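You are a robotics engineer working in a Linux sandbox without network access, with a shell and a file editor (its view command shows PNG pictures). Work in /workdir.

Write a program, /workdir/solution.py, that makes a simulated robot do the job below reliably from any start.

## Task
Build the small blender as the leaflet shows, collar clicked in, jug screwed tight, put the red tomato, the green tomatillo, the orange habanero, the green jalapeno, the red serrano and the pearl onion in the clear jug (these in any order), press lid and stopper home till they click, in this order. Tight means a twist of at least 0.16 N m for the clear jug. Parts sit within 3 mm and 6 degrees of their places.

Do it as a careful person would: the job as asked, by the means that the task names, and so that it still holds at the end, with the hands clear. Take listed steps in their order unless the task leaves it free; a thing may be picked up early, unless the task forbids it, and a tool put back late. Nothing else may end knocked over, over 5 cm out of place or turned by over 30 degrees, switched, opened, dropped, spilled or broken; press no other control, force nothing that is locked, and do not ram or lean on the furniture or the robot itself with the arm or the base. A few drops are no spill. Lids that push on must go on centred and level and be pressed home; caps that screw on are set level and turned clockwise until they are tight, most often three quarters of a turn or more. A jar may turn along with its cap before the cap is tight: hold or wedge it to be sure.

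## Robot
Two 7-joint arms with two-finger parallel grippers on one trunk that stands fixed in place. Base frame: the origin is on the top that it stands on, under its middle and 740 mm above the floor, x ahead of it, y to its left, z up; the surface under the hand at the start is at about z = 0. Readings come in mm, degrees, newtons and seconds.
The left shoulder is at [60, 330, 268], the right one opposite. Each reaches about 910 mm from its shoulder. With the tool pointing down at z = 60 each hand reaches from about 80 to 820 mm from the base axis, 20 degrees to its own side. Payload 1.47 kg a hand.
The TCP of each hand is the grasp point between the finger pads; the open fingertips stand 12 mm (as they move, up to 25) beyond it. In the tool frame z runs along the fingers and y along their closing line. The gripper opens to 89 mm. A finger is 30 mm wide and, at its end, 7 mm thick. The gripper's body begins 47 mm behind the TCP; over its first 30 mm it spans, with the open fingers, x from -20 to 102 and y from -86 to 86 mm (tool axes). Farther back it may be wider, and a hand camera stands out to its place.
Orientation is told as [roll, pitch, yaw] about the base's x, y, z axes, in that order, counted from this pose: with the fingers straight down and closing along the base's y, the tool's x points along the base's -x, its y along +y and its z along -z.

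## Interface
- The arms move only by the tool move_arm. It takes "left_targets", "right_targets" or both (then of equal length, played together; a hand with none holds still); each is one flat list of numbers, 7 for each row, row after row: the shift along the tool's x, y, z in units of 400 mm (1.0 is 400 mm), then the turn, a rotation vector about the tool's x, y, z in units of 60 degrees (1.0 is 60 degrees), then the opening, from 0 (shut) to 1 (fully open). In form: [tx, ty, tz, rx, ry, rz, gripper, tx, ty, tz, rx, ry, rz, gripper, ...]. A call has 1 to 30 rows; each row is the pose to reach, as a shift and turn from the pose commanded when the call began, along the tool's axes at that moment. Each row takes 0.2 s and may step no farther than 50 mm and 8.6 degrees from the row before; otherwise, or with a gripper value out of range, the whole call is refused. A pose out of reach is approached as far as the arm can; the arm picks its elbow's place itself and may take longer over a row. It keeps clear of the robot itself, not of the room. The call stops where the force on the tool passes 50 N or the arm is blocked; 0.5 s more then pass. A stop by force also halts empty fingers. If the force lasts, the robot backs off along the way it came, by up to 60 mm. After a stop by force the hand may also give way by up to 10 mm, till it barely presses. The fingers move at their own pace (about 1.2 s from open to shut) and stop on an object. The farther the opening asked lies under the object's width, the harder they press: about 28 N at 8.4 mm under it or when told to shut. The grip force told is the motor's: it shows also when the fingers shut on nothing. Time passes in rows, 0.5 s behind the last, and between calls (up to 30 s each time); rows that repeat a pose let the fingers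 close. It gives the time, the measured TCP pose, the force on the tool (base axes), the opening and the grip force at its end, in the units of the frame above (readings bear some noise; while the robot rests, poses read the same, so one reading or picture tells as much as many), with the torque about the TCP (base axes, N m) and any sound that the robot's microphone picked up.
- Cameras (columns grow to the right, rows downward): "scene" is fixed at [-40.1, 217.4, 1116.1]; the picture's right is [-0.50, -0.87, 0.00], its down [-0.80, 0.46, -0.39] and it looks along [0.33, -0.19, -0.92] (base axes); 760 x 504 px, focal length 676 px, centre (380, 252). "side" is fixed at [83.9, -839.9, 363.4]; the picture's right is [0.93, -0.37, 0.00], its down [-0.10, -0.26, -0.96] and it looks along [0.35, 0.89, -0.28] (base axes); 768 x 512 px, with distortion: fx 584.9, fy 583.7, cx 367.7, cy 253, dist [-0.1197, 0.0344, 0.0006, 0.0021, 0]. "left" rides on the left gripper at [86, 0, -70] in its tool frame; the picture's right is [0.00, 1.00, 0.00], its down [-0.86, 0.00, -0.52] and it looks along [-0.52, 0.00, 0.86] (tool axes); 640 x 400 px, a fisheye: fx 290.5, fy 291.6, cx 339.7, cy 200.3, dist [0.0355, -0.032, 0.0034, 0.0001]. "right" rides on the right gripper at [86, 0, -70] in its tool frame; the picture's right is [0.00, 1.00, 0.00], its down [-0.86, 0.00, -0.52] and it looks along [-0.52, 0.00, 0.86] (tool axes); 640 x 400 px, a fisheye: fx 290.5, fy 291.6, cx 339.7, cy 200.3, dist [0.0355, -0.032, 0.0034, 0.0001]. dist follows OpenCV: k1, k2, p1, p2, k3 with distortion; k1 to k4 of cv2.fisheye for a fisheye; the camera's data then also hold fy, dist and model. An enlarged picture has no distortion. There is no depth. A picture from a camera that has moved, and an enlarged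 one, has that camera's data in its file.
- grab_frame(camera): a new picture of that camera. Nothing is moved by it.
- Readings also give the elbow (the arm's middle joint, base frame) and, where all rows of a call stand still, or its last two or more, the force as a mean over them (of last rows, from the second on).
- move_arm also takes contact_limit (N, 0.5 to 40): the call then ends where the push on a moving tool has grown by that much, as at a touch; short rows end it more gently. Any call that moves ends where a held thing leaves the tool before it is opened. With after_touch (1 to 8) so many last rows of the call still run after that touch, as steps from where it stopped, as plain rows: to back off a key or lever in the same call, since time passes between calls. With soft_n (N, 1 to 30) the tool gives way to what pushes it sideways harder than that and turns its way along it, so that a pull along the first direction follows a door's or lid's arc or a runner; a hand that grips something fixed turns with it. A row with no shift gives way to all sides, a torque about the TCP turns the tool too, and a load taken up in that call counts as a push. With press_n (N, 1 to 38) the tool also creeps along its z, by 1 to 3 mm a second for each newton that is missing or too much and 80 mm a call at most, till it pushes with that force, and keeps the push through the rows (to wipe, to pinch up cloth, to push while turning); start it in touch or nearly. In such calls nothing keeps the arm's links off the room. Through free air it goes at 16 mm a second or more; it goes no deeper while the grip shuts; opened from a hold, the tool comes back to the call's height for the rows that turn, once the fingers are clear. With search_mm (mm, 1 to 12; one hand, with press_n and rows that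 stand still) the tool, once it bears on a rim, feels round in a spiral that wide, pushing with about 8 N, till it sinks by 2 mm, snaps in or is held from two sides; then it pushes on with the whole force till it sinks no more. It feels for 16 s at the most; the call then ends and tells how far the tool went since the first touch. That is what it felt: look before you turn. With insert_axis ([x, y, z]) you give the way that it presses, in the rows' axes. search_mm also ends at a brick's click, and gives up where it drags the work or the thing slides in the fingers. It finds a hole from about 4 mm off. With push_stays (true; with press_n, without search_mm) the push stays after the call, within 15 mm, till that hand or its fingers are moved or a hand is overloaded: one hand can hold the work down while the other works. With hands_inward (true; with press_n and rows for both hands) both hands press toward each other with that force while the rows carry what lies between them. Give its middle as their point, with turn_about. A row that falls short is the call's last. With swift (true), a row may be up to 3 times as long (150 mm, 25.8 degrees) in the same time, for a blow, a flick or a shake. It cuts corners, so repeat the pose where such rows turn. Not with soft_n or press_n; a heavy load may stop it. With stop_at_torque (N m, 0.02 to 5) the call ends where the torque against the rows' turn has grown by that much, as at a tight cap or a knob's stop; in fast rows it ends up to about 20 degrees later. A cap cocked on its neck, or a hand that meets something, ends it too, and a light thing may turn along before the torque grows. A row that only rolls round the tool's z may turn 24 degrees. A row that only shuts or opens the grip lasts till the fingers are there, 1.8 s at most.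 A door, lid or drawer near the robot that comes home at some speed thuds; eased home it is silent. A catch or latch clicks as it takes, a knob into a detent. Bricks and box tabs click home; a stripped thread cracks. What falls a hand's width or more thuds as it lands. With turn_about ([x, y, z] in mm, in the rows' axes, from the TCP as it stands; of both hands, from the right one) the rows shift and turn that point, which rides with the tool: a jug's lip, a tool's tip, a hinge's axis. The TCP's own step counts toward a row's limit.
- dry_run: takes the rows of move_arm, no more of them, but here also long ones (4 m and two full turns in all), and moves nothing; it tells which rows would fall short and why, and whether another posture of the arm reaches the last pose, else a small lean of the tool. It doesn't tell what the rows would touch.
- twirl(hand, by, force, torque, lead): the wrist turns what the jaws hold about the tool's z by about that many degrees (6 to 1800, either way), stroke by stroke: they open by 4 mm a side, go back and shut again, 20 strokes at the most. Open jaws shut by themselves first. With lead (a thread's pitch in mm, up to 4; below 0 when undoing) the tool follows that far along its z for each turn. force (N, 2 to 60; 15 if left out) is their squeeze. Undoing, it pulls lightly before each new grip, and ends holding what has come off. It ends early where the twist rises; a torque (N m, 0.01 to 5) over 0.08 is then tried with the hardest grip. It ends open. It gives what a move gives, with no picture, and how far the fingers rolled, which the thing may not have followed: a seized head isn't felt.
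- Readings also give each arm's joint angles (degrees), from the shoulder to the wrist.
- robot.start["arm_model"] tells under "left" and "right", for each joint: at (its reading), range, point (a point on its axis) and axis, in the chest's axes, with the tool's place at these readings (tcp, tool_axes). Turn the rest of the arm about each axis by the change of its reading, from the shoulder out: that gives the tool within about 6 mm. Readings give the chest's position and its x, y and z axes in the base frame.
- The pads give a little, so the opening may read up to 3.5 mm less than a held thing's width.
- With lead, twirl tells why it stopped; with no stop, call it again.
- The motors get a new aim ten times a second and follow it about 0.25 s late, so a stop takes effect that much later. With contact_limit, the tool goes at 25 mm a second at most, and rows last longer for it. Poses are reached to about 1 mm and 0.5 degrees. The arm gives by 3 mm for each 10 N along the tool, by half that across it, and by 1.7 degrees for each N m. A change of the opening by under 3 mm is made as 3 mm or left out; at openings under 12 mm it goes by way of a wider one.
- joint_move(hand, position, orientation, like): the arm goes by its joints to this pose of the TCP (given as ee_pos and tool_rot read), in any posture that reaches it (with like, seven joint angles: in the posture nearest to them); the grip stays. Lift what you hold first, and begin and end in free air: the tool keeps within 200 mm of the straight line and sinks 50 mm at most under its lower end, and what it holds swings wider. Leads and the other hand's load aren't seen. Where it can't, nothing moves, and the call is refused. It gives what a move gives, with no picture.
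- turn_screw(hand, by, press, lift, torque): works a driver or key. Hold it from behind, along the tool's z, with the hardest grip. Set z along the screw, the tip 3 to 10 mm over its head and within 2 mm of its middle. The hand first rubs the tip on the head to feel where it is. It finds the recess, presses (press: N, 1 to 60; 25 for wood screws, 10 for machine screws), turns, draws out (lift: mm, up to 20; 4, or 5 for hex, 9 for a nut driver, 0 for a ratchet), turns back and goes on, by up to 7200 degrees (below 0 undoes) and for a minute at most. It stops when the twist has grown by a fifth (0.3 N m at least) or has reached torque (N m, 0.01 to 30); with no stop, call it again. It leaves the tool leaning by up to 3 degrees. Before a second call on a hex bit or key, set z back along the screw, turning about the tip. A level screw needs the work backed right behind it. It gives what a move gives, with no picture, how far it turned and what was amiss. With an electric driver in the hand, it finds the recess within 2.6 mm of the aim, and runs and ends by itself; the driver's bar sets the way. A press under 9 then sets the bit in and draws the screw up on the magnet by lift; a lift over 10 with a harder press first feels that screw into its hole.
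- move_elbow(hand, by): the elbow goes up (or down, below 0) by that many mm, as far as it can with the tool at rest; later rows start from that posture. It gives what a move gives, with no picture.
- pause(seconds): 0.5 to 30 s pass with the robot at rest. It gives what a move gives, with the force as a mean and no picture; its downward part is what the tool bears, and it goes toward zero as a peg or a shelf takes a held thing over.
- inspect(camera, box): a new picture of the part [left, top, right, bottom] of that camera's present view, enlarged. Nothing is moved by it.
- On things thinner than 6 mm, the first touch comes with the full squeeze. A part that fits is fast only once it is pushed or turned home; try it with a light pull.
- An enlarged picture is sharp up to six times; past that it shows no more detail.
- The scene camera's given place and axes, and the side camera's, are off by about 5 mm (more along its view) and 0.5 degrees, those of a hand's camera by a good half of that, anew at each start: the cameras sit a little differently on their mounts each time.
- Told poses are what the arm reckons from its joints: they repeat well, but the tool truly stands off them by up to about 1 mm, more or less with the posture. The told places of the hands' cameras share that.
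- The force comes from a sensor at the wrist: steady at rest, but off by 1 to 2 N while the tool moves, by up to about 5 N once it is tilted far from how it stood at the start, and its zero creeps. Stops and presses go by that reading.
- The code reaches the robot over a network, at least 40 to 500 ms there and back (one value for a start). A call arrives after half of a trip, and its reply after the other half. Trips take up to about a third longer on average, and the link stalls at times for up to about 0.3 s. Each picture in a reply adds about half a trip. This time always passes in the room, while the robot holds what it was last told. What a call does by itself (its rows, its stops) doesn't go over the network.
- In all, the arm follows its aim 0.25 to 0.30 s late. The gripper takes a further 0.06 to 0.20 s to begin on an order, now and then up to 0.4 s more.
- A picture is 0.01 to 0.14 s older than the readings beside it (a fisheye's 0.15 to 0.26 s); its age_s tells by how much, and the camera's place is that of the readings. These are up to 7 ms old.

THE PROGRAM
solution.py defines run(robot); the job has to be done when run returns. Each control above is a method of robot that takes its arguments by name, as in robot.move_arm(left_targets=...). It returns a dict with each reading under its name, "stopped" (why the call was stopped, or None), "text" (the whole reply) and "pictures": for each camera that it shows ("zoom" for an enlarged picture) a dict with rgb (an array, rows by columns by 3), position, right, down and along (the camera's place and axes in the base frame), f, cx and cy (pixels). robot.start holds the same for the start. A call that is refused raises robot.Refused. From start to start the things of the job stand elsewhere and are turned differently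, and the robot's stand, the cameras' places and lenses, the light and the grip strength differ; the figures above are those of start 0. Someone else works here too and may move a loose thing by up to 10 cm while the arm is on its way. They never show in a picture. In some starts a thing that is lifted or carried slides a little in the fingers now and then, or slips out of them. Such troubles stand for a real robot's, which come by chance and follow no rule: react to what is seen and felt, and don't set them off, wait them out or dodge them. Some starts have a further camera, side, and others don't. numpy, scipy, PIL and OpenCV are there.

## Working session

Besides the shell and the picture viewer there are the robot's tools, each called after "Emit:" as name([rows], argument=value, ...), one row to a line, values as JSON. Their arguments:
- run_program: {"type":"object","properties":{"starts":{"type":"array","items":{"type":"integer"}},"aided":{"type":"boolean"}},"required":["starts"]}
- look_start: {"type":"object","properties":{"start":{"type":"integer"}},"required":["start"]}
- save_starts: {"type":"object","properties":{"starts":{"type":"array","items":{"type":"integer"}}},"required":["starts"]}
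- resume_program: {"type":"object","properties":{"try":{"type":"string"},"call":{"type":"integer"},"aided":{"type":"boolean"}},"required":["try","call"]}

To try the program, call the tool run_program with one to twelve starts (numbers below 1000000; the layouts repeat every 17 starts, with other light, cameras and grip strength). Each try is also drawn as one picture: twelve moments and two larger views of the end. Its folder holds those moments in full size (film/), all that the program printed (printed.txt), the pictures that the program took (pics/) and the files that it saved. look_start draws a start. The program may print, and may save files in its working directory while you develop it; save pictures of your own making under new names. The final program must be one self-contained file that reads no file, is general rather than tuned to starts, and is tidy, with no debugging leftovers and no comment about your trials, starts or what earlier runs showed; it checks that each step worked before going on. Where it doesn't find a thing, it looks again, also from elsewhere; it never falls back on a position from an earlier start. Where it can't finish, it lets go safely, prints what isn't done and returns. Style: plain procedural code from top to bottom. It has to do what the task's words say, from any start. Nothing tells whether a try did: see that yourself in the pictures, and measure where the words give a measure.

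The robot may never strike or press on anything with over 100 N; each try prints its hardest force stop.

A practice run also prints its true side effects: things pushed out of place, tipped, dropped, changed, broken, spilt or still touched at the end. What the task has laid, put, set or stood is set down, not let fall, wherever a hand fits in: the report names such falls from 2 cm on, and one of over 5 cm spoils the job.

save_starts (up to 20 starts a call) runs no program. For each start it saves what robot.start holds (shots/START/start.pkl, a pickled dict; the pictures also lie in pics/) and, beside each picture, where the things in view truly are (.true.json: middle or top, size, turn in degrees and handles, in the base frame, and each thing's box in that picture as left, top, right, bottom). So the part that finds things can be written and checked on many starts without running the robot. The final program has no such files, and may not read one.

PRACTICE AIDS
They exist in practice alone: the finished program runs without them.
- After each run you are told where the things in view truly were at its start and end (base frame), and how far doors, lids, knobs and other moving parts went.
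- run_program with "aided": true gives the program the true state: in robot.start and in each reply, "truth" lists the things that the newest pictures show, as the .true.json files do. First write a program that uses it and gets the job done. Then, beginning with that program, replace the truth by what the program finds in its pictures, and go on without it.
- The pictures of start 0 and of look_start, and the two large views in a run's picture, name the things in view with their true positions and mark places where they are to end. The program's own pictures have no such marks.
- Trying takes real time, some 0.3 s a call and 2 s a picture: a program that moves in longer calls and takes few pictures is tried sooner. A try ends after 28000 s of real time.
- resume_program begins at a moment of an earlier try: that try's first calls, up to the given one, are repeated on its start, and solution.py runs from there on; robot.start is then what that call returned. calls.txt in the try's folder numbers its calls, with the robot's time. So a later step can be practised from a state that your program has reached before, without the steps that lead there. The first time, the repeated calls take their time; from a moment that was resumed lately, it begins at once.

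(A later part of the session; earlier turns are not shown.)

```bash
cd /workdir && cat src/b_view.py src/c_edges.py src/d_spot.py
```

```text
# ---------------------------------------------------------------- pictures

def as_view(picture, hand):
    """A picture with its camera's pose in the frame of the tool that carries it."""
    camera = shift(picture["position"])
    camera[:3, :3] = np.transpose([picture["right"], picture["down"], picture["along"]])
    return dict(picture, hand=hand, tool=tool(hand), camera=relative(tool(hand), camera),
                width=float(read(hand, "grip_width")), load=state["held"][hand])


def eye(view):
    return view["tool"] @ state["mount"][view["hand"]] @ view["camera"]


def project(view, points):
    x, y, z = np.moveaxis(carry(np.linalg.inv(eye(view)), points), -1, 0)
    if view.get("model") == "fisheye":
        off = np.hypot(x, y) + 1e-9
        angle = np.minimum(np.arctan2(off, z), 1.4)
        scale = angle * np.polyval([*view["dist"][::-1], 1], angle ** 2) / off
    else:
        scale = 1 / np.maximum(z, 1)
    return np.stack([view["cx"] + view["f"] * x * scale, view["cy"] + view.get("fy", view["f"]) * y * scale], -1)


def wide_view(hand):
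    wait(hand, 2)
    return as_view(call("grab_frame", camera=hand)["pictures"][hand], hand)


def close_view(hand, point, radius):
    """An enlarged picture of what lies within a radius of a point."""
    wait(hand, 2)
    lens = dict(state["lens"][hand], tool=tool(hand))
    corners = project(lens, point + radius * np.array([(1, 0), (-1, 0), (0, 1), (0, -1)]) @ eye(lens)[:3, :2].T)
    size = np.array(lens["rgb"].shape[1::-1])
    first = np.clip(corners.min(0), 0, size - 40)
    box = np.hstack([first, np.clip(corners.max(0), first + 40, size)])
    return as_view(call("inspect", camera=hand, box=box.round().astype(int).tolist())["pictures"]["zoom"], hand)


def viewpoint(point, heading, pitch, distance):
    """The tool pose from which the hand's camera looks straight at a point."""
    pose = downward(heading, pitch)
    return placed(pose, point - carry(pose, np.array([86, 0, -70]) + distance * np.array([-0.517, 0, 0.856])))


# ---------------------------------------------------------------- measuring parts by their edges

# solid: rings of material that hide what lies behind them (inner and outer radius, foot, top).
# rings: circular edges (radius, height, weight). walls: cones whose outline shows (radius and
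# height at both ends, weight). lines: straight edges (both ends, weight).
MODELS = {
    "motor": dict(
        solid=[(12, 56, 80, 92), (30, 37, 92, 103)],
        rings=[(56, 92, 1), (56, 80, 1), (12, 92, 1), (12, 80, 1)]),
    "slots": dict(
        lines=[((s * 29.6, y * 7.4, 103), (s * 35.4, y * 8.8, 103), 1) for s in (1, -1) for y in (1, -1)]
        + [((x, -4.5, 103), (x, 4.5, 103), -0.7) for x in (-37, -30, 30, 37)]),
    "collar": dict(
        solid=[(9.9, 29, 0, 4), (25, 29, 0, 20)],
        rings=[(29, 20, 1), (29, 0, 0.5), (25, 20, 1), (9.9, 4, 1), (9.9, 0, 0.5)],
        walls=[(29, 8, 29, 20, 1)]),
    "tab left": dict(
        solid=[(0, 29, 0, 20)],
        lines=[((s * 30.5, s * 4.5, 7), (s * 37.5, s * 4.5, 7), 1) for s in (1, -1)]),
    "tab right": dict(
        solid=[(0, 29, 0, 20)],
        lines=[((s * 30.5, s * -4.5, 7), (s * 37.5, s * -4.5, 7), 1) for s in (1, -1)]),
    "tab end": dict(
        solid=[(0, 29, 0, 20)],
        lines=[((s * 38, -4, 7), (s * 38, 4, 7), 1) for s in (1, -1)]),
    "rotor": dict(
        solid=[(0, 24, 11, 13), (0, 6.5, 13, 36.2), (0, 7, 1, 11)],
        rings=[(24.1, 13, 1), (24.1, 11, 0.3), (7, 1, 1), (7, 10.8, 1), (6.5, 36.2, 0.7)],
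        walls=[(6.5, 22, 6.5, 35, 1), (7, 2, 7, 10, 1)]),
    "gasket": dict(
        solid=[(18.7, 24, 0, 4)],
        rings=[(24, 4, 1), (24, 0, 1), (18.7, 4, 1), (18.7, 0, 1)]),
    "ribs": dict(
        solid=[(18.7, 24, 0, 4)],
        lines=[((x, -26, 0), (x, 26, 0), 1) for x in (-14, -8, 8, 14)]),
    "lid": dict(
        solid=[(15, 57, 10, 13), (15, 23, 13, 28)],
        rings=[(57, 13, 1), (23, 28, 1), (15, 28, 1)]),
    "stopper": dict(
        solid=[(0, 18.6, 9.4, 22.3), (0, 14.6, 2.4, 9.4), (0, 12.4, 0, 2.4)],
        rings=[(18.6, 22.3, 1), (18.9, 9.4, 1), (14.6, 2.4, 1), (12.4, 0, 1)],
        walls=[(19, 11, 19, 21, 1), (14.6, 3, 14.6, 9, 1)]),
    "jug's foot": dict(
        solid=[(21.7, 24.1, 0, 11)],
        rings=[(24.1, 0, 1), (21.7, 0, 0.7)],
        walls=[(24.1, 1, 24.1, 11, 2), (24.6, 14, 38.6, 29, 1)]),
    "jug": dict(
        rings=[(53.3, 149.3, 1), (24.1, 0, 1)],
        walls=[(42.8, 33, 53.2, 147, 1), (24.6, 14, 38.6, 29, 1), (24.1, 1, 24.1, 11, 1)],
        tubes=[((60, 0, 56), (78, 0, 59), 7.2, 1), ((87, 0, 75), (89, 0, 118), 7.2, 1),
               ((64, 0, 134), (78, 0, 134), 7.2, 1)]),
}


def blender_model():
    """The edges of the blender as far as it is built, in the motor's frame."""
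    plate = [(56, 92, 1), (56, 80, 1)]
    if "collar" not in state["built"]:
        return MODELS["motor"]
    if "jug" not in state["built"]:
        return dict(solid=MODELS["motor"]["solid"] + [(25, 29, 92, 112)], rings=[(29, 112, 1), (25, 112, 1)] + plate)
    solid = [(0, 56, 80, 92), (0, 32, 92, 128), (0, 42, 128, 170), (0, 46, 170, 210), (0, 49, 210, 245)]
    rim = things["jug"][2, 3] + 150
    top = [(53.3, rim, 1), (50.6, rim, 1)]
    if "lid" in state["built"]:
        solid, top = solid + [(0, 57, 256, 259), (15, 23, 259, 274)], [(57, 259, 1), (23, 274, 1), (15, 274, 1)]
    return dict(solid=solid, rings=top + plate, walls=[(42.8, rim - 117, 53.2, rim - 3, 1)])


def model_edges(name, viewer):
    """Points along a part's edges as seen from a place in its frame: points, tangents, weights."""
    model = MODELS[name]
    chains, lines = [], list(model.get("lines", []))
    for radius, height, weight in model.get("rings", []):
        angles = np.linspace(0, 2 * np.pi, int(24 + 2 * radius), endpoint=False)
        cos, sin = np.cos(angles), np.sin(angles)
        chains.append(np.stack(np.broadcast_arrays(radius * cos, radius * sin, height, -sin, cos, 0, weight), 1))
    for r0, z0, r1, z1, weight in model.get("walls", []):
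        share = (r0 + (r1 - r0) * (viewer[2] - z0) / (z1 - z0)) / np.hypot(*viewer[:2])
        for side in (1, -1) if abs(share) < 0.9 else ():
            spin = turn(Z, bearing(viewer) + side * np.degrees(np.arccos(share)))
            lines.append((*carry(spin, [(r0, 0, z0), (r1, 0, z1)]), weight))
    for start, end, radius, weight in model.get("tubes", []):
        aside = radius * unit(np.cross(np.subtract(end, start), viewer - start))
        lines += [(start + side * aside, end + side * aside, weight) for side in (1, -1)]
    for start, end, weight in lines:
        along = np.subtract(end, start)
        points = np.linspace(start, end, int(4 + np.linalg.norm(along) / 3))
        chains.append(np.hstack([points, np.tile([*unit(along), weight], (len(points), 1))]))
    table = np.vstack(chains)
    return table[:, :3], table[:, 3:6], table[:, 6]


def visible_edges(name, pose, view):
    """The part's edges, with weight zero where the part itself, the fingers or their load hide them."""
    viewer = relative(pose, eye(view))[:3, 3]
    points, tangents, weights = model_edges(name, viewer)
    rays = points[:, None] + unit(viewer - points)[:, None] * np.geomspace(0.5, 110, 28)[:, None]
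    radius, height = np.hypot(rays[..., 0], rays[..., 1]), rays[..., 2]
    hidden = np.zeros(radius.shape, bool)
    for inner, outer, foot, top in MODELS[name].get("solid", []):
        hidden |= (radius > inner + 0.02) & (radius < outer - 0.02) & (height > foot + 0.02) & (height < top - 0.02)
    x, y, z = np.moveaxis(carry(relative(view["tool"], pose), rays), -1, 0)
    out, back = abs(y) - view["width"] / 2, tip_reach(view["width"]) - z
    hidden |= (abs(x) < 16.5) & (back > -1) & (out > -0.5) & (out < 9 + 0.25 * back)
    hidden = hidden.any(1)
    if view.get("load") and view["load"][0] not in (name, "jug", "gasket"):
        frame = relative(view["tool"] @ view["load"][1], pose)
        ends, start = carry(frame, points), carry(frame, viewer)
        for _, radius, *levels in BULK[view["load"][0]]:
            for level in levels:
                share = (level - start[2]) / (ends[:, 2:] - start[2])
                crossings = start + share * (ends - start)
                hidden |= (share[:, 0] < 1) & (np.linalg.norm(crossings[:, :2], axis=1) < radius + 1)
    return points, tangents, weights * ~hidden


def sample(image, pixels):
    pixels = pixels.astype(np.float32)
    return cv2.remap(image, pixels[..., 0], pixels[..., 1], cv2.INTER_LINEAR, borderMode=cv2.BORDER_REPLICATE)


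def softened(view, blur):
    if blur not in view:
        view[blur] = cv2.GaussianBlur(np.log(view["rgb"].astype(np.float32) + 14), (0, 0), blur)
    return view[blur]


def in_picture(view, pose, points, tangents):
    """Pixels of edge points, the directions across the edges, and pixels per mm there."""
    pixels = project(view, carry(pose, points))
    along = project(view, carry(pose, points + 0.1 * tangents)) - pixels
    scale = view["f"] / np.linalg.norm(carry(pose, points) - eye(view)[:3, 3], axis=1)
    inside = ((pixels > 4) & (pixels < np.array(view["rgb"].shape[1::-1]) - 5)).all(1)
    return pixels, unit(along[:, ::-1] * [1, -1] + 1e-9), scale, inside


def contrast(view, pixels, across, blur):
    """How plain an edge is at each pixel, from 0 to 1; the first axis runs along the edges."""
    image = softened(view, blur)
    step = sample(image, pixels + across * blur) - sample(image, pixels - across * blur)
    return np.linalg.norm(ndimage.uniform_filter1d(step, 3, axis=0), axis=-1)


def match_edges(name, pose, view, reach):
    """Finds the picture's edge next to each edge point of the part, up to reach mm away."""
    points, tangents, weights = visible_edges(name, pose, view)
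    pixels, across, scale, inside = in_picture(view, pose, points, tangents)
    span = max(3, int(reach * np.median(scale)))
    offsets = np.arange(-span - 1, span + 2)
    strength = contrast(view, pixels[:, None] + across[:, None] * offsets[:, None], across[:, None], 1.3)
    before, here, after = strength[:, :-2], strength[:, 1:-1], strength[:, 2:]
    appeal = (here >= before) * (here >= after) * here / (here + 0.15) * np.exp(-(offsets[1:-1] / span) ** 2)
    best = np.arange(len(points)), appeal.argmax(1)
    bend = np.maximum(2 * here[best] - before[best] - after[best], 1e-6)
    offset = offsets[1:-1][best[1]] + np.clip((after[best] - before[best]) / (2 * bend), -0.5, 0.5)
    plain = (appeal[best] > 0) * here[best] ** 2 / (here[best] ** 2 + 0.08 ** 2)
    goal, near = pixels + across * offset[:, None], np.maximum(0.35, 1.2 / scale)
    return points, goal, across / scale[:, None], weights * inside, plain, near


def small_move(values):
    return shift(values[:3]) @ turn(values[3:])


def fit_edges(name, pose, views, spread, reach=2.5):
    """Refines a part's pose, which may be off by spread along and about the part's axes.

    Gives the pose and the share of the part's edges that the pictures bear out.
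    """
    middle = shift(0, 0, MODELS[name]["rings"][0][1])
    values, firmness = np.zeros(6), np.array(spread, float) ** -2

    def moved(values):
        return pose @ middle @ small_move(values) @ np.linalg.inv(middle)

    def misses(values):
        return np.hstack([((project(view, carry(moved(values), points)) - goal) * across).sum(1)
                          for view, (points, goal, across, *_) in zip(views, matches)])

    for width in np.geomspace(reach, reach / 4, 7):
        matches = [match_edges(name, moved(values), view, width) for view in views]
        weights, plain, near = np.hstack([match[3:] for match in matches])
        miss = misses(values)
        slopes = np.transpose([misses(values + 0.01 * step) - miss for step in np.eye(6)]) / 0.01
        change = np.zeros(6)
        for tolerance in np.geomspace(width, width / 3, 5):
            trust = 2 * weights * plain / (1 + ((miss + slopes @ change) / tolerance) ** 2) ** 2
            change = -np.linalg.solve(slopes.T * trust @ slopes + np.diag(firmness),
                                      slopes.T * trust @ miss + values * firmness)
        values = values + change
    return moved(values), np.sum(weights * plain * (abs(misses(values)) < near)) / (weights.sum() + 5)


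def search_edges(name, pose, view, reach, step):
    """The level shift of a pose, by up to reach, at which the part's edges fit best: score and pose."""
    grid = np.arange(-reach, reach + step / 2, step)
    shifts = np.stack(np.broadcast_arrays(grid[:, None], grid, 0), -1).reshape(-1, 3)
    points, tangents, weights = visible_edges(name, pose, view)
    pixels, across, scale, inside = in_picture(view, pose, points, tangents)
    pixels = project(view, carry(pose, points)[:, None] + shifts)
    strength = contrast(view, pixels, across[:, None], max(1, round(0.5 * step * np.median(scale))))
    scores = (weights * inside) @ (strength / (strength + 0.2)) / (abs(weights) @ inside + 5)
    return scores.max(), shift(shifts[scores.argmax()]) @ pose


def find_slots(name, pose, view):
    """How well a pair of tabs, slots or ribs shows at each degree of half a turn."""
    return np.array([search_edges(name, pose @ turn(Z, yaw), view, 0, 0.8)[0] for yaw in range(180)])


def solve_mount(views, poses):
    """Sets the camera's seat so that the motor, as measured in each view, stands in one place.

    Gives how far the measurements then lie apart.
    """
    hand, seat = views[0]["hand"], shift(views[0]["camera"][:3, 3])
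    seen = [carry(relative(eye(view), pose), 92 * Z) for view, pose in zip(views, poses)]

    def misses(values):
        state["mount"][hand] = seat @ small_move(values) @ np.linalg.inv(seat)
        places = np.array([carry(eye(view), point) for view, point in zip(views, seen)])
        return (places - [*places[:, :2].mean(0), 92]) * [1, 1, 0.4]

    values = optimize.least_squares(
        lambda values: np.hstack([misses(values).ravel() / 0.3, values / [3, 3, 4, 0.2, 0.2, 0.2]]), np.zeros(6)).x
    return abs(misses(values)).max()


# ---------------------------------------------------------------- spotting things by colour and outline

def oval(length, width=None, count=20):
    """An outline, counter-clockwise; with a negative length it runs the other way, as round a hole."""
    angles = np.linspace(0, 2 * np.pi, count, endpoint=False)
    return np.stack([length * np.cos(angles), abs(width or length) * np.sin(angles)], 1)


def polygon(corners, count):
    corners = np.array([*corners, corners[0]], float)
    marks = np.hstack([0, np.cumsum(np.linalg.norm(np.diff(corners, axis=0), axis=1))])
    return np.transpose([np.interp(np.linspace(0, marks[-1], count, endpoint=False), marks, c) for c in corners.T])


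# Middle and half width of the hue, and the saturation that makes it plain.
HUES = {"red": (7, 17, 0.35), "orange": (36, 15, 0.22), "lime": (75, 21, 0.3), "green": (106, 22, 0.25),
        "teal": (168, 34, 0.15)}

# Colour, heights of the outline, its slack, how deep the colour reaches in from it,
# the turns to try, and the outlines seen from above.
LOOKS = {
    "leaflet": ("grey", (0,), 12, 24, (-6, -3, 0, 3, 6),
                [polygon([(40, 215), (0, 215), (0, -215), (40, -215)], 60)[:32]]),
    "motor": ("grey", (90,), 7, 14, [0], [oval(56, count=30), oval(-12, count=8)]),
    "collar": ("dark", (10, 26), 4.5, 11, [0], [oval(29, count=24), oval(-10, count=8)]),
    "rotor": ("grey", (21,), 5, 20, [0], [oval(23)]),
    "gasket": ("red", (17,), 2.7, 2.7, [0], [oval(24), oval(-18.7)]),
    "jug": ("grey", (52,), 8, 22, range(0, 360, 10),
            [polygon([(-75, -25), (-62, -25), (-42, -44), (75, -54), (75, 54), (-42, 44), (-62, 25), (-75, 25)], 44)]),
    "lid": ("teal", (20,), 7, 14, [0], [oval(57, count=30), oval(-14, count=6)]),
    "stopper": ("dark", (14, 30), 4.5, 15, [0], [oval(19)]),
    "tomato": ("red", (26,), 6, 10, [0], [oval(21)]),
    "tomatillo": ("lime", (24,), 6, 10, [0], [oval(18.5)]),
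    "onion": ("white", (24,), 5, 10, [0], [oval(17)]),
    "habanero": ("orange", (23,), 5, 8, [0], [oval(14.5)]),
    "jalapeno": ("green", (18,), 4.5, 8, range(0, 180, 10), [oval(23, 10)]),
    "serrano": ("red", (16,), 4.5, 7, range(0, 180, 10), [oval(23, 8)]),
}

# The underside of a fallen rotor mirrors the table, so it is spotted by its black shaft.
SHAFT_LOOK = ("dark", (27,), 3, 6, [0], [oval(7.5, count=12)])


def ramp(value, start, end):
    return np.clip((value - start) / (end - start), 0, 1)


def shades(rgb, colour):
    """For each pixel, a level that is higher on a thing of this colour than beside it, and how well the colour fits."""
    high, low = rgb.max(-1), rgb.min(-1)
    saturation = (high - low) / (high + 12)
    if colour in HUES:
        hue, spread, plain = HUES[colour]
        beyond = abs(wrap(cv2.cvtColor(rgb, cv2.COLOR_RGB2HSV)[..., 0] - hue)) - spread
        return ramp(beyond, 16, 0) * saturation / plain, ramp(beyond, 3, -3)
    level = {"dark": -np.log(high + 8) / 0.3, "white": np.log(low + 8) / 0.25, "grey": -saturation / 0.2}[colour]
    return level, ramp(saturation, 0.55, 0.38)


def unblocked(view):
    """A mask of the picture without its border and without the hand that took it."""
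    if "unblocked" not in view:
        mask = np.zeros(view["rgb"].shape[:2], np.float32)
        mask[2:-2, 2:-2] = 1
        balls = np.vstack([hand_balls(view["width"])[:-4], [(18, y, -62, 14) for y in range(-50, 51, 10)]])
        centres = carry(view["tool"], balls[:, :3])
        edges = project(view, centres[:, None] + (balls[:, 3:, None] + 4) * oval(1) @ eye(view)[:3, :2].T)
        for edge in np.clip(edges, -9000, 9000).astype(np.int32):
            cv2.fillPoly(mask, [edge], 0)
        view["unblocked"] = mask
    return view["unblocked"]


def flattened(view, colour, ground, heights, cell):
    """A view laid onto level planes: their shades, which cells it shows, and how steeply it looks at them."""
    rays = np.dstack([ground, np.full(ground.shape[:2], heights[-1])]) - eye(view)[:3, 3]
    distance = np.linalg.norm(rays, axis=-1)
    rgb = cv2.GaussianBlur(view["rgb"].astype(np.float32), (0, 0), max(0.5, 0.3 * cell * view["f"] / distance.min()))
    layers = []
    for height in heights:
        pixels = project(view, np.dstack([ground, np.full(distance.shape, height)]))
        layers.append(shades(sample(rgb, pixels), colour))
    shown = sample(unblocked(view), pixels) * (rays @ eye(view)[:3, 2] > 0.55 * distance)
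    return np.array(layers), shown, abs(rays[..., 2]) / distance


def match_look(look, views, middle, reach):
    """The places within reach of a point that have this look: scores from 0 to 1 and level poses."""
    colour, heights, slack, depth, turns, outlines = look
    points = np.vstack(outlines)
    outward = np.vstack([unit(np.gradient(line, axis=0)[:, ::-1] * [1, -1]) for line in outlines])
    probes = points[:, None] + outward[:, None] * np.array([-slack, -depth, slack, 2.3 * slack])[:, None]
    cell = slack / 1.5
    rim = int(np.linalg.norm(probes, axis=-1).max() / cell) + 2
    nx, ny = (np.ones(2) * reach / cell).astype(int)
    ground = middle[:2] + cell * np.moveaxis(np.mgrid[-nx - rim:nx + rim + 1, -ny - rim:ny + rim + 1], 0, -1)

    def window(layer, offset):
        x, y = rim + np.round(offset / cell).astype(int)
        return layer[..., x:x + 2 * nx + 1, y:y + 2 * ny + 1]

    total, weights = np.zeros((2, len(turns), 2 * nx + 1, 2 * ny + 1), np.float32)
    for view in views:
        layers, shown, steepness = flattened(view, colour, ground, heights, cell)
        for i, angle in enumerate(turns):
            votes, cover = 0, 0
            for probe in probes @ turn(Z, angle)[:2, :2].T:
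                inner, core, outer, far = (window(layers[:, 0], offset) for offset in probe)
                step = np.clip(np.minimum(inner, core) - np.maximum(outer, far), 0, 1)
                seen = window(shown, probe[0]) * window(shown, probe[2]) / len(probes)
                votes, cover = votes + seen * (step * window(layers[:, 1], probe[0])).max(0), cover + seen
            weight = (cover * window(steepness, np.zeros(2))) ** 6
            total[i] += weight * ndimage.maximum_filter(votes, 1 + 2 * int(7 / cell) * (len(views) > 1))
            weights[i] += weight
    scores = total / np.maximum(weights, 0.1)
    best = ndimage.gaussian_filter(scores.max(0), 0.7 if len(views) == 1 else 5 / cell)
    peaks = np.argwhere((best == ndimage.maximum_filter(best, int(30 / cell))) & (best > 0.2))
    yaws = np.array(turns)[scores.argmax(0)]
    return [(scores[:, x, y].max(), shift(ground[x + rim, y + rim], heights[0]) @ turn(Z, yaws[x, y]))
            for x, y in peaks]


def best_first(found):
    return sorted(found, key=lambda item: -item[0])


def spot(name, views, middle, reach):
    """Where a thing may lie within reach of a point: scores and level poses, best first."""
    found = match_look(LOOKS[name], views, middle, reach)
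    if name == "rotor" and name in state["upset"]:
        found += [(0.7 * score, place) for score, place in match_look(SHAFT_LOOK, views, middle, reach)]
    return best_first(found)[:20]
```

```bash
cd /workdir && cat src/e_sight.py
```

```text
# ---------------------------------------------------------------- measuring things where they lie

def tipped(angle, count):
    """No tilt, and a tilt by that angle in each of count directions."""
    return [np.eye(4)] + [turn(carry(turn(Z, way), X), angle) for way in np.arange(count) * 360 / count]


def lowest(name, pose):
    """The height of a part's lowest point."""
    return min(carry(pose, level * Z)[2] - outer * np.hypot(*pose[:2, 2])
               for _, outer, *levels in MODELS[name]["solid"] for level in levels)


def fallen_poses(name, place):
    """Poses of a part that may lie any way up at a spotted place."""
    tilts = [tilt for angle, count in ((0, 1), (25, 8), (52, 14), (92, 18), (128, 14), (155, 8), (180, 1))
             for tilt in tipped(angle, count)[1:]]
    poses = [tilt @ shift(0, 0, -12) for tilt in tilts]
    return [shift(place[:2, 3], 4 - lowest(name, pose)) @ pose for pose in poses]


def resting_poses(name, place):
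    """The poses in which a part may rest at a spotted place."""
    x, y = place[:2, 3]
    if name == "jug":
        middle = shift(x, y, 54) @ turn(Z, bearing(place[:3, 0]))
        return [middle @ turn(Z, yaw) @ turn(Y, lean) @ turn(Z, roll) @ shift(0, 0, -75)
                for yaw in range(-15, 16, 3) for lean in (85, 90) for roll in (-60, 60)]
    feet, tilts = {"motor": ((0, -6, 6), tipped(0, 0)), "rotor": ((7,), tipped(30, 12)),
                   "gasket": ((16, 8, 0), tipped(20, 8))}.get(name, ((8, 0), tipped(7, 6)))
    return [shift(x, y, foot + 12) @ tilt @ shift(0, 0, -12) for tilt in tilts for foot in feet]


def measure(name, poses, view, reach=15, rise=4):
    """A part's pose from its edges, starting from the first and the likeliest of the poses, and its support."""
    lean = {"motor": 0.3, "blender": 0.3, "collar": 4, "rotor": 4, "gasket": 3, "jug": 3}.get(name, 1.5)
    spread = [3, 3, rise, lean, lean, 6 if name == "jug" else 0.01]
    coarse = 1.6 if name == "jug" else 1
    starts = [search_edges(name, pose, view, reach * coarse, max(1.5, reach / 30) * coarse) for pose in poses]
    starts = starts[:1] + best_first(starts[1:])[:7]
    fits = [fit_edges(name, pose, [view], spread, 2.5 * coarse) for _, pose in starts]
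    return max(fits, key=lambda fit: fit[1] - 0.008 * min(slant(fit[0]), 20 if name == "gasket" else 10))


def find_tabs(view, belief):
    """Turns the collar's pose to where its tabs show, by their edges and by having the colour of its rim.

    The belief tells how well earlier pictures bore out each degree of half a turn.
    """
    def colours(points):
        return sample(softened(view, 1.3), project(view, carry(pose, points)))

    pose = things["collar"] @ turn(Z, -bearing(things["collar"][:3, 0]))
    rim = np.median(colours(np.insert(oval(27), 2, 20, axis=1)[None]), axis=(0, 1))
    tabs = [(x, y, 7) for x in (-35, -32, 32, 35) for y in (-2, 2)]
    differences = colours([carry(turn(Z, yaw), tabs) for yaw in range(180)]) - rim
    alike = np.exp(-3 * np.linalg.norm(differences - 0.8 * differences.mean(-1, keepdims=True), axis=-1)).mean(1)
    edges = np.prod([find_slots(edge, pose, view) for edge in ("tab left", "tab right", "tab end")], axis=0)
    state["tabs"] = belief * (np.cbrt(edges) * alike + 0.02)
    things["collar"] = pose @ turn(Z, state["tabs"].argmax())


def note_pose(name, pose, view, belief):
    """Notes where a part lies, turned to the collar's tabs or to the ribs on which the gasket may rest."""
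    things[name] = pose
    if name == "collar":
        find_tabs(view, belief)
    if name == "gasket":
        scores = ndimage.gaussian_filter1d(find_slots("ribs", pose, view), 7, mode="wrap")
        things[name] = pose @ turn(Z, scores.argmax())


def middle_of(name):
    return carry(things[name], Z * {"motor": 92, "jug": 75}.get(name, 12))


def breadth(name):
    return 100 if name == "jug" else max(x + radius for x, radius, _, _ in BULK[name])


def borne_out(name, support):
    return support > {"motor": 0.6, "jug": 0.38}.get(name, 0.5)


def shows_handle(pose, view):
    """Whether the picture is teal where a jug in that pose has its handle."""
    points = np.vstack([np.linspace(start, end, 3) for start, end, *_ in MODELS["jug"]["tubes"]])
    level, fits = shades(sample(view["rgb"], project(view, carry(pose, points))[None]).astype(np.float32), "teal")
    return np.mean(fits * np.minimum(level, 1)) > 0.25


def promise(name, score, place):
    """A spotted place's score, less where the blender or the leaflet stands or where the thing was missed before."""
    misses = sum(thing == name and apart(point, place[:, 3]) < 25 for thing, point in state["missed"])
    on_blender = name != "motor" and "motor" in things and apart(place[:, 3], axis_point(0)) < 65
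    x, y, _ = relative(things["leaflet"], place)[:3, 3] if name != "leaflet" and "leaflet" in things else -X
    return score - 0.1 * misses - (on_blender or (x > 0 and abs(y) < 250))


def sight(name, hand, point, reach):
    """Looks for a loose thing within reach of a point, from where the hand is; true if it was found."""
    view = close_view(hand, point, reach + breadth(name) + 15)
    found = [(promise(name, score, place) - apart(place[:, 3], point) / 1000, place)
             for score, place in spot(name, [view], point, reach)]
    if name == "motor":
        found.append((1, search_edges(name, shift(point[:2], 0), view, reach, 2.5)[1]))
    if name in state["upset"]:
        return sight_fallen(name, view, [place for score, place in best_first(found)[:8] if score > 0.2])
    for score, place in best_first(found)[:3]:
        if score < (0.5 if name in VEGETABLES and reach > 20 else 0.35):
            break
        if name in VEGETABLES:
            things[name] = placed(place, [*place[:2, 3], 8])
            return True
        pose, support = measure(name, resting_poses(name, place), view)
        if borne_out(name, support) and (name != "jug" or shows_handle(pose, view)):
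            note_pose(name, pose, view, 1)
            return True
    return False


def sight_fallen(name, view, places):
    """Views the likeliest of the places from three sides for a part that may lie any way up; true if it is there."""
    fits = [measure(name, fallen_poses(name, place), view) for place in places]
    pose, support = max(fits, key=lambda fit: fit[1], default=(None, 0))
    if support < 0.45:
        return False
    point, views, starts = carry(pose, 12 * Z), [], []
    for aside in -80, 0, 80:
        hand = look_at(point, HANDS, 220, aside)
        if hand:
            views.append(close_view(hand, point, breadth(name) + 28))
            found = [search_edges(name, pose, views[-1], 14, 2) for pose in fallen_poses(name, shift(point))]
            starts += best_first(found)[:5]
    fits = [fit_edges(name, start, views, [4, 4, 4, 10, 10, 0.01], 4) for _, start in starts]
    pose, support = max(fits, key=lambda fit: fit[1], default=(None, 0))
    if not borne_out(name, support):
        return False
    note_pose(name, pose, views[-1], 1)
    return True


def sight_closely(name, hand):
    """Measures a thing from just above it; false if it isn't where it was."""
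    if name in VEGETABLES:
        return sight(name, hand, middle_of(name), 15)
    view = close_view(hand, middle_of(name), breadth(name) + 22)
    others = [] if name == "jug" else resting_poses(name, shift(middle_of(name)))
    pose, support = measure(name, [things[name], *others], view, 7)
    if not borne_out(name, support):
        return False
    note_pose(name, pose, view, state["tabs"])
    return True


def look_at(point, hands, distance, aside=0, lean=15):
    """Takes one of the hands to where its camera looks steeply down on a point; gives that hand."""
    options = []
    for hand in hands:
        outward = point - shoulder(hand)
        options += [option(hand, [viewpoint(point, bearing(outward) + off, pitch, distance)], FULL_OPENING,
                           ((off - aside) / 40) ** 2 + ((pitch - lean) / 10) ** 2 + np.linalg.norm(outward) / 200)
                    for off in range(-90, 91, 15) for pitch in (-5, 5, 15, 25)]
    way = start_on(options)
    return way and way["hand"]


def leads(name):
    """The places where a thing may lie, the likeliest first."""
    found = [(promise(name, score, place), place) for score, place in state["spotted"][name]]
    return [place for score, place in best_first(found) if score > 0.25]


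def assume(name):
    """Takes a thing that hasn't been seen from close by to lie at its likeliest place."""
    if name not in things and leads(name):
        things[name] = resting_poses(name, leads(name)[0])[0] if name in MODELS else leads(name)[0]


def survey(aside=0):
    """Looks over the whole table and notes, for each thing, the places where it may lie."""
    views = []
    for hand, side in zip(HANDS, (1, -1)):
        for x, y in (390, 430), (210, 470), (270, 90):
            if look_at(np.array([x, side * y + aside, 0.0]), [hand], 540, aside):
                views.append(wide_view(hand))
    state["spotted"] = {name: spot(name, views, np.array([360, -60]), np.array([290, 760])) for name in LOOKS}
    assume("leaflet")


def may_have_fallen(name, flat_places):
    """Notes that a part may lie any way up from now on, and where it could be stood on its foot again."""
    if name in WAISTS:
        state["upset"].setdefault(name, flat_places)


def locate(name):
    """Finds a loose thing: where it was last seen, where else it may be, and then by searching the table afresh."""
    for aside in 0, 50, -50:
        if aside:
            may_have_fallen(name, [])
            survey(aside)
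        points = [middle_of(name)] if name in things and not aside else []
        points += [lead[:3, 3] for lead in leads(name)[:5] if not points or apart(lead[:3, 3], points[0]) > 60]
        for point in points:
            hand = look_at(point, HANDS, 420, aside)
            if hand and sight(name, hand, point, 110):
                return
    raise Trouble(f"the {name} wasn't found")


def calibrate(hand):
    """Finds how a camera truly sits on its hand, by viewing the motor from three sides; true if it worked."""
    centre = middle_of("motor")
    outward = bearing(centre - shoulder(hand))
    options = []
    for lean in 0, 10, 20, -10:
        tilt = shift(centre) @ turn(carry(turn(Z, outward), Y), -lean) @ shift(-centre)
        for spread in 100, 80, 60:
            for off in -30, 0, 30:
                path = [tilt @ viewpoint(centre, outward + off + side * spread, 0, 155) for side in (-1, 0, 1)]
                cost = (abs(lean) + 100 - spread) / 8
                options.append(option(hand, [above(hand, path[0]), *path], FULL_OPENING, cost))
    way = start_on(options)
    views, poses, mount = [], [], state["mount"][hand]
    for pose in way["path"][1:] if way else []:
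        move(hand, pose)
        views.append(close_view(hand, centre, 80))
        pose, support = measure("motor", resting_poses("motor", shift(centre)), views[-1])
        if not borne_out("motor", support):
            return False
        poses.append(pose)
    if not way or solve_mount(views, poses) > 0.8:
        state["mount"][hand] = mount
        return False
    poses = [measure("motor", [shift(*centre[:2], 0)], view)[0] for view in views]
    slots = sum(find_slots("slots", pose, view) for pose, view in zip(poses, views))
    things["motor"] = shift(*np.mean(poses, axis=0)[:2, 3], 0) @ turn(Z, slots.argmax())
    return True


def axis_point(height):
    return np.array([*things["motor"][:2, 3], height])


def move_blender(by):
    things.update({part: shift(by[:2], 0) @ things[part] for part in state["built"] if part in things})


def sight_blender(hand, reach):
    """Measures the blender within reach of where it stood and notes its place; gives the picture, if it shows."""
    MODELS["blender"] = blender_model()
    top, tall = MODELS["blender"]["rings"][0][1], "jug" in state["built"]
    view = close_view(hand, axis_point(top - 30 * tall), 70 + 25 * tall + reach)
    starts = [things["motor"], search_edges("blender", things["motor"], view, reach, 2.5)[1]]
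    pose, support = measure("blender", starts, view, 4.5, 0.7)
    if support < 0.45:
        return None
    by = carry(pose, Z * top) - axis_point(top)
    if reach < 20 or np.linalg.norm(by[:2]) > 4:
        move_blender(by)
    return dict(view, top=carry(pose, Z * top))


def find_blender(hands):
    """Looks for the blender with one of the hands, which are empty, and measures it from close by; gives that hand."""
    height = 200 if "jug" in state["built"] else 100
    for aside in 0, 50, -50:
        hand = look_at(axis_point(height), hands, 360, aside)
        if hand and sight_blender(hand, 120):
            if "collar" not in state["built"]:
                found = calibrate(hand)
            else:
                found = look_at(axis_point(height), [hand], height + 70, aside) and sight_blender(hand, 8)
            if found:
                return hand
    raise Trouble("the blender wasn't found again")


def sight_load(hand):
    """Measures how a part lies in the fingers."""
    name, held = state["held"][hand]
    view = close_view(hand, carry(tool(hand) @ held, 12 * Z), breadth(name) + 20)
    starts = [view["tool"] @ held, *(search_edges(name, shift(0, 0, -sunk) @ view["tool"] @ held, view, 15, 1.5)[1]
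                                     for sunk in (0, 4, 8))]
    pose, support = measure(name, starts, view, 3, 2)
    if support > 0.35:
        state["held"][hand] = name, relative(view["tool"], pose)


def side_views(helper):
    """Two pictures of what hangs over the collar, from different sides, each set right by the collar's place in it."""
    views, headings = [], []
    for _ in range(4):
        options = [option(helper, [viewpoint(axis_point(150), heading, pitch, distance)], FULL_OPENING,
                          distance / 100 + sum(20 * np.cos(np.radians(heading - seen)) ** 4 for seen in headings),
                          heading=heading)
                   for heading in range(0, 360, 15) for pitch in (-25, -35, 85) for distance in (260, 330)
                   if all(abs(wrap(heading - seen, 180)) > 35 for seen in headings)]
        way = start_on(options)
        blender = way and sight_blender(helper, 20)
        if blender:
            view = close_view(helper, axis_point(185), 105)
            views.append(dict(view, tool=shift(112 * Z - blender["top"]) @ view["tool"]))
            headings.append(way["heading"])
        elif way:
            state["tried"].append(way)
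        park(helper)
        if len(views) == 2:
            break
    return [dict(view, tool=shift(axis_point(0)) @ view["tool"]) for view in views]


def locate_foot(pose, views):
    """The jug's pose with its foot where the sight lines to it cross, and how far they pass each other."""
    for reach, step in (9, 0.5), (3, 0.2):
        feet = np.array([search_edges("jug's foot", pose, view, reach, step)[1][:3, 3] for view in views])
        lines = unit(feet - [eye(view)[:3, 3] for view in views])
        across = np.eye(3) - lines[:, None] * lines[..., None]
        pose = placed(pose, np.linalg.solve(across.sum(0), np.einsum("nij,nj->i", across, feet)))
    return pose, np.linalg.norm(np.einsum("nij,nj->ni", across, feet - pose[:3, 3]), axis=1).sum()


def sight_hanging_jug(hand):
    """The other hand measures how the held jug hangs over the collar; true if it could."""
    guess = tool(hand) @ state["held"][hand][1]
    things["jug"], state["busy"] = guess, hand
    try:
        views = side_views(other(hand))
    finally:
        del things["jug"]
        state["busy"] = None
    if len(views) < 2:
        return False
    starts = [guess @ shift(0, 0, 149) @ tilt @ shift(0, 0, -149) for tilt in tipped(2.5, 6) + tipped(6, 12)]
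    fits = [fit_edges("jug", start, views, [3, 3, 3, 3, 3, 6], 4) for start in starts]
    pose, support = max(fits, key=lambda fit: fit[1])
    pose, gap = locate_foot(pose, views)
    if support < 0.29 or gap > 1.5 or np.linalg.norm((pose - guess)[:3, 3]) > 30:
        return False
    state["held"][hand] = "jug", relative(tool(hand), pose)
    return True
```

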